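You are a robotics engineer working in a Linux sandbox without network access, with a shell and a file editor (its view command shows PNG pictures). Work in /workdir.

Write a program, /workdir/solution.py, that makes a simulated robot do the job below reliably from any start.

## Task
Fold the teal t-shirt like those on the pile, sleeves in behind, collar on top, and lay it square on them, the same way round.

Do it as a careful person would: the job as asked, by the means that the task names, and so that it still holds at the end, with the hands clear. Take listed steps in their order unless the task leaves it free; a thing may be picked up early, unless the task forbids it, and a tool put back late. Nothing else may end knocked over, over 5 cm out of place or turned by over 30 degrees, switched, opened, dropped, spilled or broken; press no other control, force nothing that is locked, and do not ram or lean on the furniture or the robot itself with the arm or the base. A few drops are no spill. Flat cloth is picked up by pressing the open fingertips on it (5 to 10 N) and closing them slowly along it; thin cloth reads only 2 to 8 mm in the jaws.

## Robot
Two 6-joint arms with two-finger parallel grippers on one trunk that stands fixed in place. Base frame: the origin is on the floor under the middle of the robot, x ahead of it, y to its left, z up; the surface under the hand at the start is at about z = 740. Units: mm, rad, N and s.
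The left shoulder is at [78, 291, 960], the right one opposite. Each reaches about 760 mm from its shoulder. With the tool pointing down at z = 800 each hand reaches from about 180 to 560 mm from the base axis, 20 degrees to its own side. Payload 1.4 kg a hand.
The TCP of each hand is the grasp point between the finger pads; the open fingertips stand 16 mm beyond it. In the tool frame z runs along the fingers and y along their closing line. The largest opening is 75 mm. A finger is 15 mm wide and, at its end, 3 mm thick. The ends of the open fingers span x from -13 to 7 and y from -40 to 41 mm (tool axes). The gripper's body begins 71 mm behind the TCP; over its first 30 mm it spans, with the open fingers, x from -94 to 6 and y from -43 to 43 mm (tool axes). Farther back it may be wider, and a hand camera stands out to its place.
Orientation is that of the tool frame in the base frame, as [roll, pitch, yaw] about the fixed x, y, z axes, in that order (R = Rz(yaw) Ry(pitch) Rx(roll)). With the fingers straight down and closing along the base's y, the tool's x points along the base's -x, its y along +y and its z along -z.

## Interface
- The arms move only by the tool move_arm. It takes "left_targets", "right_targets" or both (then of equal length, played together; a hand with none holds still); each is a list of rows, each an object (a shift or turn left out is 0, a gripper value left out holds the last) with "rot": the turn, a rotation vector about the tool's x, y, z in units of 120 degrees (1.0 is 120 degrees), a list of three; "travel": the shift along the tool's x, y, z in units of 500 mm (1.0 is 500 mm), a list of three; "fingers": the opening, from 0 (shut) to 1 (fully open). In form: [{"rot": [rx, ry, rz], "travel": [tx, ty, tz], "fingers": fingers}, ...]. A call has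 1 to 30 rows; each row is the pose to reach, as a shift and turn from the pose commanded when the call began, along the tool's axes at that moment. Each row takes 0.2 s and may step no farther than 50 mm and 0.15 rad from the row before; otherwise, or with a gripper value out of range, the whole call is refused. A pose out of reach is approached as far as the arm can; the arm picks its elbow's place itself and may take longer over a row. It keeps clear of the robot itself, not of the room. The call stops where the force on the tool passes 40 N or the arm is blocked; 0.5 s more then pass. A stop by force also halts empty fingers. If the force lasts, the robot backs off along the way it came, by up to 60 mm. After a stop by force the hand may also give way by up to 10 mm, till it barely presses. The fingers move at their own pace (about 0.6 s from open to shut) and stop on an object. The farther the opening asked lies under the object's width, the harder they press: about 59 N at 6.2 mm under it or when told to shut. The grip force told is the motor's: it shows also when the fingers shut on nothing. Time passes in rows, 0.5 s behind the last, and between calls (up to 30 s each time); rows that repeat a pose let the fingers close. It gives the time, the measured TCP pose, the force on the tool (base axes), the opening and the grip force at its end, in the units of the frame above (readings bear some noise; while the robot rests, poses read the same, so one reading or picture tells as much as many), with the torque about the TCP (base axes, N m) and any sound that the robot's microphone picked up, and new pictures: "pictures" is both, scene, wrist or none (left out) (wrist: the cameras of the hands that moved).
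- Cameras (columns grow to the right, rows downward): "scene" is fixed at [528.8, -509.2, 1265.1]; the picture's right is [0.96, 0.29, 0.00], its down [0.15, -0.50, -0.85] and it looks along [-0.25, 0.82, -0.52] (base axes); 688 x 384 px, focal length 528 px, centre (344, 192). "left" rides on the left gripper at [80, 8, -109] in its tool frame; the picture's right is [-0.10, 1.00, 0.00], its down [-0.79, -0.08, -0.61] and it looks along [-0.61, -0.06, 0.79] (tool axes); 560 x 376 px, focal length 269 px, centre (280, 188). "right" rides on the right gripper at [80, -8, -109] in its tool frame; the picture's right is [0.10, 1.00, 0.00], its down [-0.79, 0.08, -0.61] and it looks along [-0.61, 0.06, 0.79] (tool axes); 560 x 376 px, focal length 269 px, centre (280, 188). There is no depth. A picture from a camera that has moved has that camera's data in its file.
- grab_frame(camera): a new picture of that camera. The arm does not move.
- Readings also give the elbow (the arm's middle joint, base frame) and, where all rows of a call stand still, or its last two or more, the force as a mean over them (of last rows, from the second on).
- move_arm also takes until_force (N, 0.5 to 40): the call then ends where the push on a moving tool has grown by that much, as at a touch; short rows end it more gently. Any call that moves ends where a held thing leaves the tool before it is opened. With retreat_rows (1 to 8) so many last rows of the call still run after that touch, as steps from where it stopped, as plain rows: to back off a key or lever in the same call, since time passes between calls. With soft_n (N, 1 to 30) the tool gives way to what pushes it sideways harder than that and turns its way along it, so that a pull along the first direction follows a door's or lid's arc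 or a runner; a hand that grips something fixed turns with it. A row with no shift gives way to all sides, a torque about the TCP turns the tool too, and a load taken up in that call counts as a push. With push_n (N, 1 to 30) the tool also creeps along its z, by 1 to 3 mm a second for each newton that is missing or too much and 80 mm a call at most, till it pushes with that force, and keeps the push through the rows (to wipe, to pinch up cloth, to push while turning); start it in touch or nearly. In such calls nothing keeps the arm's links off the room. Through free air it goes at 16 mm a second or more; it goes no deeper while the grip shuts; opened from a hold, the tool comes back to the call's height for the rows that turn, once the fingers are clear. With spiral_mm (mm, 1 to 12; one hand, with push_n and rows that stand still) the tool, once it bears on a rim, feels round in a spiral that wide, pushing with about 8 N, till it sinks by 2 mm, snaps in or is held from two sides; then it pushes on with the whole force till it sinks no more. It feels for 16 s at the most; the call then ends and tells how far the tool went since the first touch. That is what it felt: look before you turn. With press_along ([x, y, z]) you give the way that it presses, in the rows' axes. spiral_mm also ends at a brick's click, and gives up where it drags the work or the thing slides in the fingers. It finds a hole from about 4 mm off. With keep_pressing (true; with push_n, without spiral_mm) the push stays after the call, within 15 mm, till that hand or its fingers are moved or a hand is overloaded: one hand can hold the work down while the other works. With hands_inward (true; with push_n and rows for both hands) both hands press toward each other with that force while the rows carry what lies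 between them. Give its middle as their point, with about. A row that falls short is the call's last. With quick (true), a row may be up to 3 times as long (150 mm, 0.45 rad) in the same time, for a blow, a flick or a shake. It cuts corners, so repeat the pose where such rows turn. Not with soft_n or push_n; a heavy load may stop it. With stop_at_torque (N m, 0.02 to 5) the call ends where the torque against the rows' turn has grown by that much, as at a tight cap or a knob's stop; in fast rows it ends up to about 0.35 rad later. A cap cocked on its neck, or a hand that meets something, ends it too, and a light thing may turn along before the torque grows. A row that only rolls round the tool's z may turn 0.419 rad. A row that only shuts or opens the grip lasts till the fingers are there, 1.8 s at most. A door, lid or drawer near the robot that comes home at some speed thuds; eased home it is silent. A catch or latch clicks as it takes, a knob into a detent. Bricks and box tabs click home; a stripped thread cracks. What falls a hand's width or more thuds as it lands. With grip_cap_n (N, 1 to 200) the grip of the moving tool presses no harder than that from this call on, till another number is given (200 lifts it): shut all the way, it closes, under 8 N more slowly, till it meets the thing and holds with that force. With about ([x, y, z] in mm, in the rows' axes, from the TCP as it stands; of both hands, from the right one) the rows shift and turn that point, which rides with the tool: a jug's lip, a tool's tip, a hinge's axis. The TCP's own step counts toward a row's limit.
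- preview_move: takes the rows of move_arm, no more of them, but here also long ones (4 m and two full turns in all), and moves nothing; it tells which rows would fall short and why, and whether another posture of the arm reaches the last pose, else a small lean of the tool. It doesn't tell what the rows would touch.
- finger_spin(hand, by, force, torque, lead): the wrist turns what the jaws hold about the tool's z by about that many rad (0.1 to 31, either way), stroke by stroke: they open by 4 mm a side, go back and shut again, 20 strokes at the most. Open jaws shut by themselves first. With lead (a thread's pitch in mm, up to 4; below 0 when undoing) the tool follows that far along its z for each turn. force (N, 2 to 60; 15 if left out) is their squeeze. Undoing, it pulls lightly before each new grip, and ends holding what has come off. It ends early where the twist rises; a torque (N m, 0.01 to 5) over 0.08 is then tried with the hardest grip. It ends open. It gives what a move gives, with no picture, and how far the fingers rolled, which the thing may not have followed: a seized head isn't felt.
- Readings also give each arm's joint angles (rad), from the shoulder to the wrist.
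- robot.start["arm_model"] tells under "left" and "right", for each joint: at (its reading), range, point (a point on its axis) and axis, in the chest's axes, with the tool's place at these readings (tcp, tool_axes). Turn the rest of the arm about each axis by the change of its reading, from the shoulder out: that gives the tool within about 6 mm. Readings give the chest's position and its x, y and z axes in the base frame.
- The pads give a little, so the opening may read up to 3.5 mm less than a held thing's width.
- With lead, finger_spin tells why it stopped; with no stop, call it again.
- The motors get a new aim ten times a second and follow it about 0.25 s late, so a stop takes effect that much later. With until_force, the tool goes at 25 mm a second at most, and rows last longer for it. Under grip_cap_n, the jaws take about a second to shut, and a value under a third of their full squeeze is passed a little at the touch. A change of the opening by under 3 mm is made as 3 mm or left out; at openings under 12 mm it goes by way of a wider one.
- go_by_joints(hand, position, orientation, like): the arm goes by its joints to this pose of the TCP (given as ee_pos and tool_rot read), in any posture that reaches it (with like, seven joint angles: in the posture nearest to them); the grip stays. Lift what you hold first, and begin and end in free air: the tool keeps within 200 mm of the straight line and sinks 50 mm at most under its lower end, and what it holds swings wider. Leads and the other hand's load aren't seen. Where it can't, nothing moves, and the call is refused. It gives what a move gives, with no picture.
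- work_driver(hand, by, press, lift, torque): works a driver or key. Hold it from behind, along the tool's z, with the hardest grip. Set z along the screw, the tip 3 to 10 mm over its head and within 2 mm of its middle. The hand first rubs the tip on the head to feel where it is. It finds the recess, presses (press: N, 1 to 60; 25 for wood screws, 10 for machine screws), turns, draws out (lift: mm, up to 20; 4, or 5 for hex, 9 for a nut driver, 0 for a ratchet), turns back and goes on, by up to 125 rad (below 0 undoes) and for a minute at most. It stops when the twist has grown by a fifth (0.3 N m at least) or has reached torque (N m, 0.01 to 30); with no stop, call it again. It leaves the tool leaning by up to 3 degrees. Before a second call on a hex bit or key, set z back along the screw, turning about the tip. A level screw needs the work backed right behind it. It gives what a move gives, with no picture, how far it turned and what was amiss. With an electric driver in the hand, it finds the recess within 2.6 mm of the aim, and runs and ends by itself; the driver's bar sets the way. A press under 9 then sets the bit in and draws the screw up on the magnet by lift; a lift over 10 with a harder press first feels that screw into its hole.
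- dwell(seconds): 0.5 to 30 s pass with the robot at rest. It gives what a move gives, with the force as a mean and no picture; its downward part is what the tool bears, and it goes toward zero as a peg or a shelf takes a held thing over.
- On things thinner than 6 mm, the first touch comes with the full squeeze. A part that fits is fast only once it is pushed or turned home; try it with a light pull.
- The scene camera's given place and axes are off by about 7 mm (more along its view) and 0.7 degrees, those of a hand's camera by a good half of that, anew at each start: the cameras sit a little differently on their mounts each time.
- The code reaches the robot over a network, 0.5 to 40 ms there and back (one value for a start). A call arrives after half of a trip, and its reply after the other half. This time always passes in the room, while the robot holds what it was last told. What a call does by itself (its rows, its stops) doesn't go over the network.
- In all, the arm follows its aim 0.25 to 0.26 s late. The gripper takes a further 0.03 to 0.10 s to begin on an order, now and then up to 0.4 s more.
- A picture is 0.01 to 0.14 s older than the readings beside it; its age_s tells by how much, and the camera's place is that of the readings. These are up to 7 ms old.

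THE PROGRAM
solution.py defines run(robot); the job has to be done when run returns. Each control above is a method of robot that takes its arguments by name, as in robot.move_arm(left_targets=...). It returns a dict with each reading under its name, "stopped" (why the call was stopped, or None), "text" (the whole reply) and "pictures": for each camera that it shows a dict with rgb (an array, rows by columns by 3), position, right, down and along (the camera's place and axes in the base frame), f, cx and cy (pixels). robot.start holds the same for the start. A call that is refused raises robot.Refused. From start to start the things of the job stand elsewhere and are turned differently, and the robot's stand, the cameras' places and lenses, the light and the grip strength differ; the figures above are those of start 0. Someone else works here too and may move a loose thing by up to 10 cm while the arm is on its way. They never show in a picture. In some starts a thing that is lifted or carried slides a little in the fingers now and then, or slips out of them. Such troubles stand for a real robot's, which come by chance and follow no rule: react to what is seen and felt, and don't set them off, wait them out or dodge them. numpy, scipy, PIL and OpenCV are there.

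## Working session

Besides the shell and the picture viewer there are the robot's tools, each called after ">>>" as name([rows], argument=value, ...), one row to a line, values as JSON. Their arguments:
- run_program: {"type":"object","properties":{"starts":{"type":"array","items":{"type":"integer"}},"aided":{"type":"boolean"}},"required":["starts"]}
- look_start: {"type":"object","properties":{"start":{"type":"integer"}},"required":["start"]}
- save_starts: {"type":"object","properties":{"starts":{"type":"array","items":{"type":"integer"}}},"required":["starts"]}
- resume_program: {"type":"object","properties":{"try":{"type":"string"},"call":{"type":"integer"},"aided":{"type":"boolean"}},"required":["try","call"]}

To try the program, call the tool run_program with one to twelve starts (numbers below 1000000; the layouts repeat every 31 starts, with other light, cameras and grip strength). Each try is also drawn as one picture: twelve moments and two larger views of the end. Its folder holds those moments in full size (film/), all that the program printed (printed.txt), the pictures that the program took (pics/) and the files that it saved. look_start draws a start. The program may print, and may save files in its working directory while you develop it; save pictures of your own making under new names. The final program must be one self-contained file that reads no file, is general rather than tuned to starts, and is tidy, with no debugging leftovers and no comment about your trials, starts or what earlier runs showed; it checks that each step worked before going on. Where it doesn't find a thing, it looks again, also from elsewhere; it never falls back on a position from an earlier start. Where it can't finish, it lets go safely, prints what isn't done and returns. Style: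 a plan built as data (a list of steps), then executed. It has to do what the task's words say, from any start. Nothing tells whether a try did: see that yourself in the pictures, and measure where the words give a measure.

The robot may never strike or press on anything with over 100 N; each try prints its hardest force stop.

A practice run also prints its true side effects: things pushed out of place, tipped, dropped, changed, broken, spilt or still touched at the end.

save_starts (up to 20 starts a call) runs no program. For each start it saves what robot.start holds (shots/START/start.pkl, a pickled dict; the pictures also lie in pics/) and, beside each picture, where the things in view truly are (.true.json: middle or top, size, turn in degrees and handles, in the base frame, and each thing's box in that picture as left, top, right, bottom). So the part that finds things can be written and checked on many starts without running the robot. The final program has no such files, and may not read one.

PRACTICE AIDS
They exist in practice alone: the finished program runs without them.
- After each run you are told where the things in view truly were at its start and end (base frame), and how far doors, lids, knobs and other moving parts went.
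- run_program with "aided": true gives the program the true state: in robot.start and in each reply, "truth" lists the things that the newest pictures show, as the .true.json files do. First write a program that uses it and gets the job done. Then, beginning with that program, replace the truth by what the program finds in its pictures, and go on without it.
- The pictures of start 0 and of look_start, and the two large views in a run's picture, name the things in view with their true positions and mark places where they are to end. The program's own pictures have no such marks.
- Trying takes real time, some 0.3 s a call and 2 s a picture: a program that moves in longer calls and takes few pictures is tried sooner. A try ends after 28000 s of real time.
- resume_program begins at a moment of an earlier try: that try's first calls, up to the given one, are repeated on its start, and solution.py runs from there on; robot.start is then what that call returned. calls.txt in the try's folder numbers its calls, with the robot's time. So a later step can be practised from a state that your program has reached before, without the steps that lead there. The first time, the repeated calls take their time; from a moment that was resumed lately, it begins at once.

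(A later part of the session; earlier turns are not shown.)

```bash
cd /workdir && cat dbg.py dry.py mk.py w6.py gw.py
```

```text
# ================= debugging wrapper (not part of the final program)
import pickle,time,base64,zlib,traceback,copy
np.set_printoptions(linewidth=200,suppress=True,precision=1)
_log=open('log.txt','w');_N=[0];_step=[''];_cnt=[0];_T={};_t0=time.time()
def log(*a): _log.write(' '.join(str(x) for x in a)+'\n');_log.flush()
def _f(x): return ','.join('%.0f'%v for v in x)
STARTS={0: [289, 167, 989, 311, -119, 984], 1: [265, 61, 1002, 342, -197, 953], 2: [313, 112, 954, 256, -98, 1012], 3: [331, 217, 980, 272, -33, 988], 4: [322, 80, 953, 356, -169, 953], 5: [284, 177, 1017, 316, -112, 953], 6: [316, 104, 954, 296, -151, 1019], 7: [269, 44, 954, 292, -162, 1017], 8: [362, 159, 953, 320, -95, 953], 9: [265, 65, 1004, 351, -177, 953], 10: [355, 278, 952, 268, -54, 991], 11: [300, 147, 1024, 381, -186, 953], 12: [324, 227, 953, 268, -67, 1014], 13: [343, 198, 953, 320, -98, 953], 14: [345, 255, 976, 269, -49, 953], 15: [336, 210, 953, 318, -97, 953], 16: [321, 88, 954, 354, -173, 953], 17: [268, 45, 954, 296, -152, 1025], 18: [293, 160, 991, 271, -39, 954], 19: [264, 74, 979, 317, -234, 1000], 20: [377, 216, 953, 312, -117, 953], 21: [262, 81, 1016, 299, -146, 987], 22: [316, 234, 1008, 268, -43, 952], 23: [295, 156, 1009, 326, -74, 953], 24: [269, 44, 953, 381, -288, 952], 25: [290, 164, 990, 317, -102, 953], 26: [346, 248, 976, 268, -46, 953], 27: [304, 132, 952, 289, -166, 1003], 28: [272, 34, 953, 338, -204, 982], 29: [305, 139, 982, 307, -131, 953], 30: [315, 108, 953, 356, -170, 953]}
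def layout(st): return min(STARTS,key=lambda k:np.linalg.norm(np.r_[st["left_ee_pos"],st["right_ee_pos"]]-STARTS[k]))
class Spy:
    def __init__(s,r): s.r=r;s.start=r.start;s.Refused=r.Refused;s.note(r.start)
    def note(s,l):
        for t in l.get('truth') or []:
            _T['shirt' if 'own_corners' in t else ('top' if t['centre'][2]>765 else 'low') if t['name'].startswith('folded') else t['name']]=t
        for c,p in (l.get('pictures') or {}).items(): cv2.imwrite('%s%d_%s.jpg'%(_step[0],_cnt[0],c),p['rgb'][...,::-1])
        if l.get('pictures'): _cnt[0]+=1
    def __getattr__(s,n):
        def call(**k):
            l=getattr(s.r,n)(**k);_N[0]+=1;s.note(l)
            x=[t for t in l['text'].split('\n') if not t.startswith(('clock','left_','right_','chest','left joints','right joints','stops so far'))]
            if x: log('  NOTE',_N[0],x)
            return l
        return call
_play=Arms.play;WATCH=[0]
def play(s,path,fingers=None,pictures=None,**o):
    extra=(fingers==0 or isinstance(fingers,list)) and not pictures and PICS
    if extra: pictures='both'
    worst=min(clearances({**s.others(p),**p}).min() for p in path)
    r=_play(s,path,fingers,pictures,**o)
    if extra and 'left' not in path[0] and WATCH[0]: cv2.imwrite('%s%d_left.jpg'%(_step[0],_cnt[0]-1),s.robot.r.grab_frame(camera='left')['pictures']['left']['rgb'][...,::-1]);_N[0]+=1
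    log('   c%d t%.0f'%(_N[0],s.reply['clock']),'[%s%d]'%(_step[0],_cnt[0]-1) if pictures else '','TIGHT%.0f'%worst if worst<5 else '',*['| %s %s lag %s F%s g%.1f'%(h[0],_f(s.pose(h)),_f(s.reading(h)-s.command[h]),_f(s.reply[h+'_wrist_force']),s.gap(h)) for h in path[0]])
    return r
Arms.play=play
_loc=Job.locate
def locate(s,views,guess,others):
    f=_loc(s,views,guess,others);log('  locate',len(views),f.numbers,'m%.2f'%f.match,*(['box',np.r_[f.box()[0],f.box()[1:]]] if len(f.lay.folded)==2 else []))
    pickle.dump((views,guess,s.arms.calibration,others,f),open('fit_%s%d.pkl'%(_step[0],_cnt[0]-1),'wb'))
    return f
Job.locate=locate
_und=Job.undisturbed
def und(s,v):
    r=_und(s,v);log('  undisturbed',r);return r
Job.undisturbed=und
_push=push
def push(job,stroke,poses):
    log('  PUSH',np.array(stroke.start),'way %d L %.0f swing %.0f'%(stroke.face.way,stroke.length,stroke.swing),'->',np.array(stroke.box()),list(poses[0]),list(poses[0].values())[0],'| truth',*[_f(_T[k]['centre'][:2]+[_T[k]['yaw']+90]) for k in('top','low') if k in _T])
    return _push(job,stroke,poses)
WATCHING=globals().get('WATCHING',0)
class _P:
    @staticmethod
    def pack(o):
        if isinstance(o,(Frame,Lay)): return (type(o).__name__,[_P.pack(x) for x in o])
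        if isinstance(o,(Job,Arms,Shape,Calibration,View)): return (type(o).__name__,{k:_P.pack(v) for k,v in o.__dict__.items() if k not in('robot','reply')})
        if isinstance(o,(list,tuple)): return (type(o).__name__,[_P.pack(x) for x in o])
        return ('raw',o)
    @staticmethod
    def unpack(x):
        k,v=x
        if k=='raw': return v
        if k in('list','tuple'): return {'list':list,'tuple':tuple}[k](_P.unpack(y) for y in v)
        if k in('Frame','Lay'): return globals()[k](*[_P.unpack(y) for y in v])
        o=globals()[k].__new__(globals()[k]);o.__dict__.update({a:_P.unpack(b) for a,b in v.items()});return o
class pickle:
    import pickle as p
    dump=staticmethod(lambda o,f:pickle.p.dump(_P.pack(o),f));loads=staticmethod(lambda b:_P.unpack(pickle.p.loads(b)))
_perform=Job.perform;Job.perform=lambda s,a:a(s)
def _wrap(i,name,fn):
    def step(job):
        _step[0]='ABCDEFGHIJKLMNO'[i];_cnt[0]=0;log('STEP',_step[0],name)
        try: _perform(job,fn)
        except Exception as e: log('  FAILED',traceback.format_exc() if not isinstance(e,Trouble) else e);raise
        finally:
            t=_T.get('shirt')
            if t: log('  truth own',np.array(t['own_corners'],int).tolist(),'ext',np.array(t['corners'],int)[:,:2].tolist(),'neck',_f(t['neck']),'top',t['top_z'],'| piles',*[_f(_T[k]['centre'][:2]+[_T[k]['yaw']+90]) for k in('top','low') if k in _T])
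        j=copy.copy(job);j.flat_views=[];j.earlier_calibration=job.arms.calibration
        pickle.dump((job.arms.reply['clock'],list(job.arms.reply['right_ee_pos']),i+1,_N[0],j),open('state%s.pkl'%_step[0],'wb'));log('  END',_step[0],'call',_N[0],'real %.0f'%(time.time()-_t0))
    return name,step
def run(robot):
    _step[0]='S';spy=Spy(robot);job=Job(spy);first=0
    for b in STATES:
        clock,pos,i,n,j=pickle.loads(zlib.decompress(base64.b64decode(b)))
        if abs(clock-robot.start['clock'])<.5 and np.allclose(pos,robot.start['right_ee_pos'],atol=1):
            j.arms.robot=spy;j.arms.reply=robot.start;job.__dict__.update(j.__dict__);first=i;_N[0]=n
    assert first or robot.start['clock']<1
    if 'variant' in globals(): log('  variant',variant(layout(robot.start) if not first else None))
    execute(job,[_wrap(i,*s) for i,s in enumerate(PLAN)][first:LAST])
# dry run of the first steps against saved pictures is not possible; this only checks the motion layer
import sys,pickle as pk,os
os.makedirs('/tmp/d',exist_ok=True);os.chdir('/tmp/d')
exec(open('/workdir/solution.py').read())
class Fake:
    class Refused(Exception): pass
    def __init__(s,n): s.start=pk.load(open(f'/workdir/shots/{n}/start.pkl','rb'));s.c=dict(s.start)
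    def grab_frame(s,camera): return {"pictures":{camera:{"rgb":np.zeros((4,4,3),"u1")}}}
    def move_arm(s,**k):
        s.c=dict(s.c);s.c['pictures']={}
        for h in HANDS:
            if h+'_targets' in k:
                rows=k[h+'_targets'];T=np.array([[0,0,0]]+[r['travel'] for r in rows])*500;W=Rotation.from_rotvec(np.array([[0,0,0]]+[r['rot'] for r in rows])*np.radians(120))
                assert np.linalg.norm(np.diff(T,axis=0),axis=1).max()<50 and (W[:-1].inv()*W[1:]).magnitude().max()<.15
                R=Rotation.from_euler('xyz',s.c[h+'_tool_rot']);s.c[h+'_ee_pos']=s.c[h+'_ee_pos']+R.apply(T[-1]);s.c[h+'_tool_rot']=(R*W[-1]).as_euler('xyz');n=len(rows)
                if 'fingers' in rows[-1]: s.c[h+'_finger_gap']=max(4,75*rows[-1]['fingers'])
        s.c['clock']+=.2*n+.5
        return s.c
import json
from importlib import import_module
sys.path.insert(0,'/workdir');tframe=import_module('v0').tframe
for n in map(int,sys.argv[1:]):
    log('START',n);f=Fake(n);job=Job(Spy(f));t=[t for t in json.load(open(f'/workdir/shots/{n}/pics/000_left.true.json'))['things'] if 'own_corners' in t][0];o,a=tframe(t);job.shirt=Shape(FLAT,Frame(*o,np.degrees(a)))
    PP={7:(388,-578,27),17:(329,-536,-26),19:(480,-586,-12),0:(380,-452,0),1:(409,-442,-11),2:(432,-429,-27),3:(461,-310,21),4:(429,-439,22),5:(452,-422,-18),6:(420,-410,0),8:(394,-436,28),9:(498,-509,34),10:(394,-312,-10),11:(281,-466,-17),12:(447,-378,20),13:(325,-325,10),14:(373,-301,7),15:(451,-367,-16),16:(392,-545,-6),18:(457,-308,-30),20:(429,-432,30),21:(373,-413,-11),23:(379,-361,-23),24:(439,-493,4),25:(419,-483,22),26:(497,-367,-19),27:(419,-449,-4),29:(482,-442,-10),30:(379,-407,-12),22:(498,-373,-26),28:(454,-630,22)}
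    job.pile=Shape(PILE,Frame(*Frame(*PP.get(n,PP[0])).at(-332)[:2],PP.get(n,PP[0])[2]));Job.locate=lambda s,v,g,o:[setattr(g,'match',1),g][1]
    if os.environ.get('G'): job.shirt=Shape(BUNDLE,Frame(65,0,0))
    Job.spots_shirt=lambda s,v,g:[setattr(s,'shirt',g)];flower_in_place=lambda *a:True;Job.undisturbed=lambda s,v:True;seat_cameras=lambda *a:0
    execute(job,[_wrap(i,*s) for i,s in enumerate(PLAN) if i in(range(6,20) if os.environ.get("G") else (0,2,3,4,5,*range(6,20)))])
#!/usr/bin/env python3
# mk.py final | [nopics] [last=N] [x=extra.py] [RUNGLOB:STEP ...]
import sys,glob,zlib,base64
src=''.join(open(f).read() for f in sorted(glob.glob('/workdir/p[0-9]_*.py')));a=sys.argv[1:]
if 'final' not in a:
    st=[base64.b64encode(zlib.compress(open(f,'rb').read())).decode() for x in a if ':' in x for f in glob.glob('/workdir/runs/%s/state%s.pkl'%tuple(x.split(':')))]
    last=[x[5:] for x in a if x.startswith('last=')]
    src+=''.join(open(x[2:]).read() for x in a if x.startswith('x='))
    src+='\nSTATES=%r\nPICS=%r\nLAST=%s\n'%(st,'nopics' not in a,last[0] if last else None)+open('/workdir/dbg.py').read();print(len(st),'states')
compile(src,'s','exec');open('/workdir/solution.py','w').write(src)
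exec(''.join(open(f).read() for f in ('p1_arm.py','p2_eye.py','p3_move.py','p4_push.py')))
import time,sys,os
np.set_printoptions(linewidth=200,suppress=True,precision=0)
exec([l for l in open('w3.py') if l.startswith('PP=')][0])
ST=eval(os.environ.get('ST','665,-50,5'))
def steer(start,goal,tol,obs,rng):
    o=''
    for k in range(8):
        if miss(start,goal,tol)<1: return start,o+' OK'
        r=next_stroke(start,goal,tol,obs,32 if obs else 0)
        if not r: return start,o+' NONE %.1f'%miss(start,goal,tol)
        s,p,op=r
        q=p[0]
        o+=' %s%s%d/%d%s'%({90:'R',-90:'L',180:'F'}[s.face.way],'o' if op<1 else '',s.length,s.swing,'t%d'%q[4] if -8<q[4] else '')
        start=Frame(*(np.array(s.box())+rng.normal(0,1,3)*[4,4,1.7]*(1 if op==1 else 1.8)))
    return start,o+' MANY %.1f'%miss(start,goal,tol)
def one(n):
    rng=np.random.default_rng(n);home=Frame(*PP[n%31]) if n<31 else Frame(*(PP[n%31]+rng.uniform(-1,1,3)*[50,50,5]))
    b=Frame(*(np.array(ST)+rng.normal(0,1,3)*[6,6,2.5]));t=time.time()
    s,o=steer(home,Frame(*b.at(-275)[:2],b.angle),(20,12,6),b,rng);e,o2=steer(s,home,(28,22,15),None,rng)
    return '%2d %-18s%-48s|%-48s %s %.0fs'%(n,np.array(home),o,o2,np.array(e)-home,time.time()-t)
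from multiprocessing import Pool
for l in Pool(2).map(one,range(*map(int,sys.argv[1:]))): print(l)
# gw.py RUNS STEP [cols] : top views after a step in the TRUE top pile shirt's frame
from cv import *
from tv import ortho
T=[];st=sys.argv[2]
for d in runs(sys.argv[1]):
    fs=sorted(glob.glob(f'{d}/fit_{st}*.pkl'),key=num)
    if not fs: print(d,'none');continue
    f=fs[-1];views,guess,cal,others,sh=loadp(f);lg=open(d+'/log.txt').read()
    t=re.findall(r'truth own (.*) ext (.*) neck (\S+) top (\S+) \| piles (\S+) ?(\S*)',lg.split('END '+st)[0])[-1];fr=Frame(*map(float,t[4].split(',')))
    v=[v for v in views if v.name=='right'][-1];im=cv2.imread(f.replace('fit_','').replace('.pkl','_right.jpg'));s=1.0;H=150;W=135
    im=ortho(v,cal,im,fr,H,W,795,s)[0];im=np.ascontiguousarray(np.clip(im*(125/np.percentile(im[...,1],60)),0,255).astype('u1'))
    px=lambda uv:(int((W-uv[1])/s),int((H-uv[0])/s))
    for e,c in((0,(0,255,0)),(25,(0,255,255))): cv2.rectangle(im,px((114.5+e,94.5+e)),px((-114.5-e,-94.5-e)),c,1)
    ext=fr.to_local(np.array(eval(t[1])));ext=ext[np.argsort(np.arctan2(ext[:,1],ext[:,0]))];neck=fr.to_local(np.array(eval(t[2])));hem=fr.to_local(np.array(eval(t[0])))
    for p in ext: cv2.circle(im,px(p),2,(0,0,255),-1)
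    cv2.circle(im,px(neck),2,(255,0,255),-1)
    var=re.findall(r'variant (.*)',lg);b=sh.box()[0]
    cv2.putText(im,d.split('/')[-1].replace('start','')+' '+(var[-1] if var else '')+' top'+t[3][:3],(2,12),0,.45,(255,255,255),1);T.append(im)
    low=Frame(*map(float,t[5].split(','))) if t[5] else fr;g=lambda a:' '.join('%4.0f,%4.0f'%tuple(p) for p in a)
    home=re.findall(r'piles ([-\d,]+)',lg)[0]
    print('%-11s'%d.split('/')[-1],'ext',g(ext),'neck',g([neck]),'top',t[3][:3],'fit',g([fr.to_local([b.x,b.y])]),'%4.1f'%(b.angle-fr.angle),'| low',g([fr.to_local([low.x,low.y])]),'%3.0f'%(low.angle-fr.angle),'| pile',t[4],'home',home)
n=int(sys.argv[3]) if len(sys.argv)>3 else 6
T+=[0*T[0]]*(-len(T)%n);cv2.imwrite('/workdir/pics/m.png',np.vstack([np.hstack(T[i:i+n]) for i in range(0,len(T),n)]))
```

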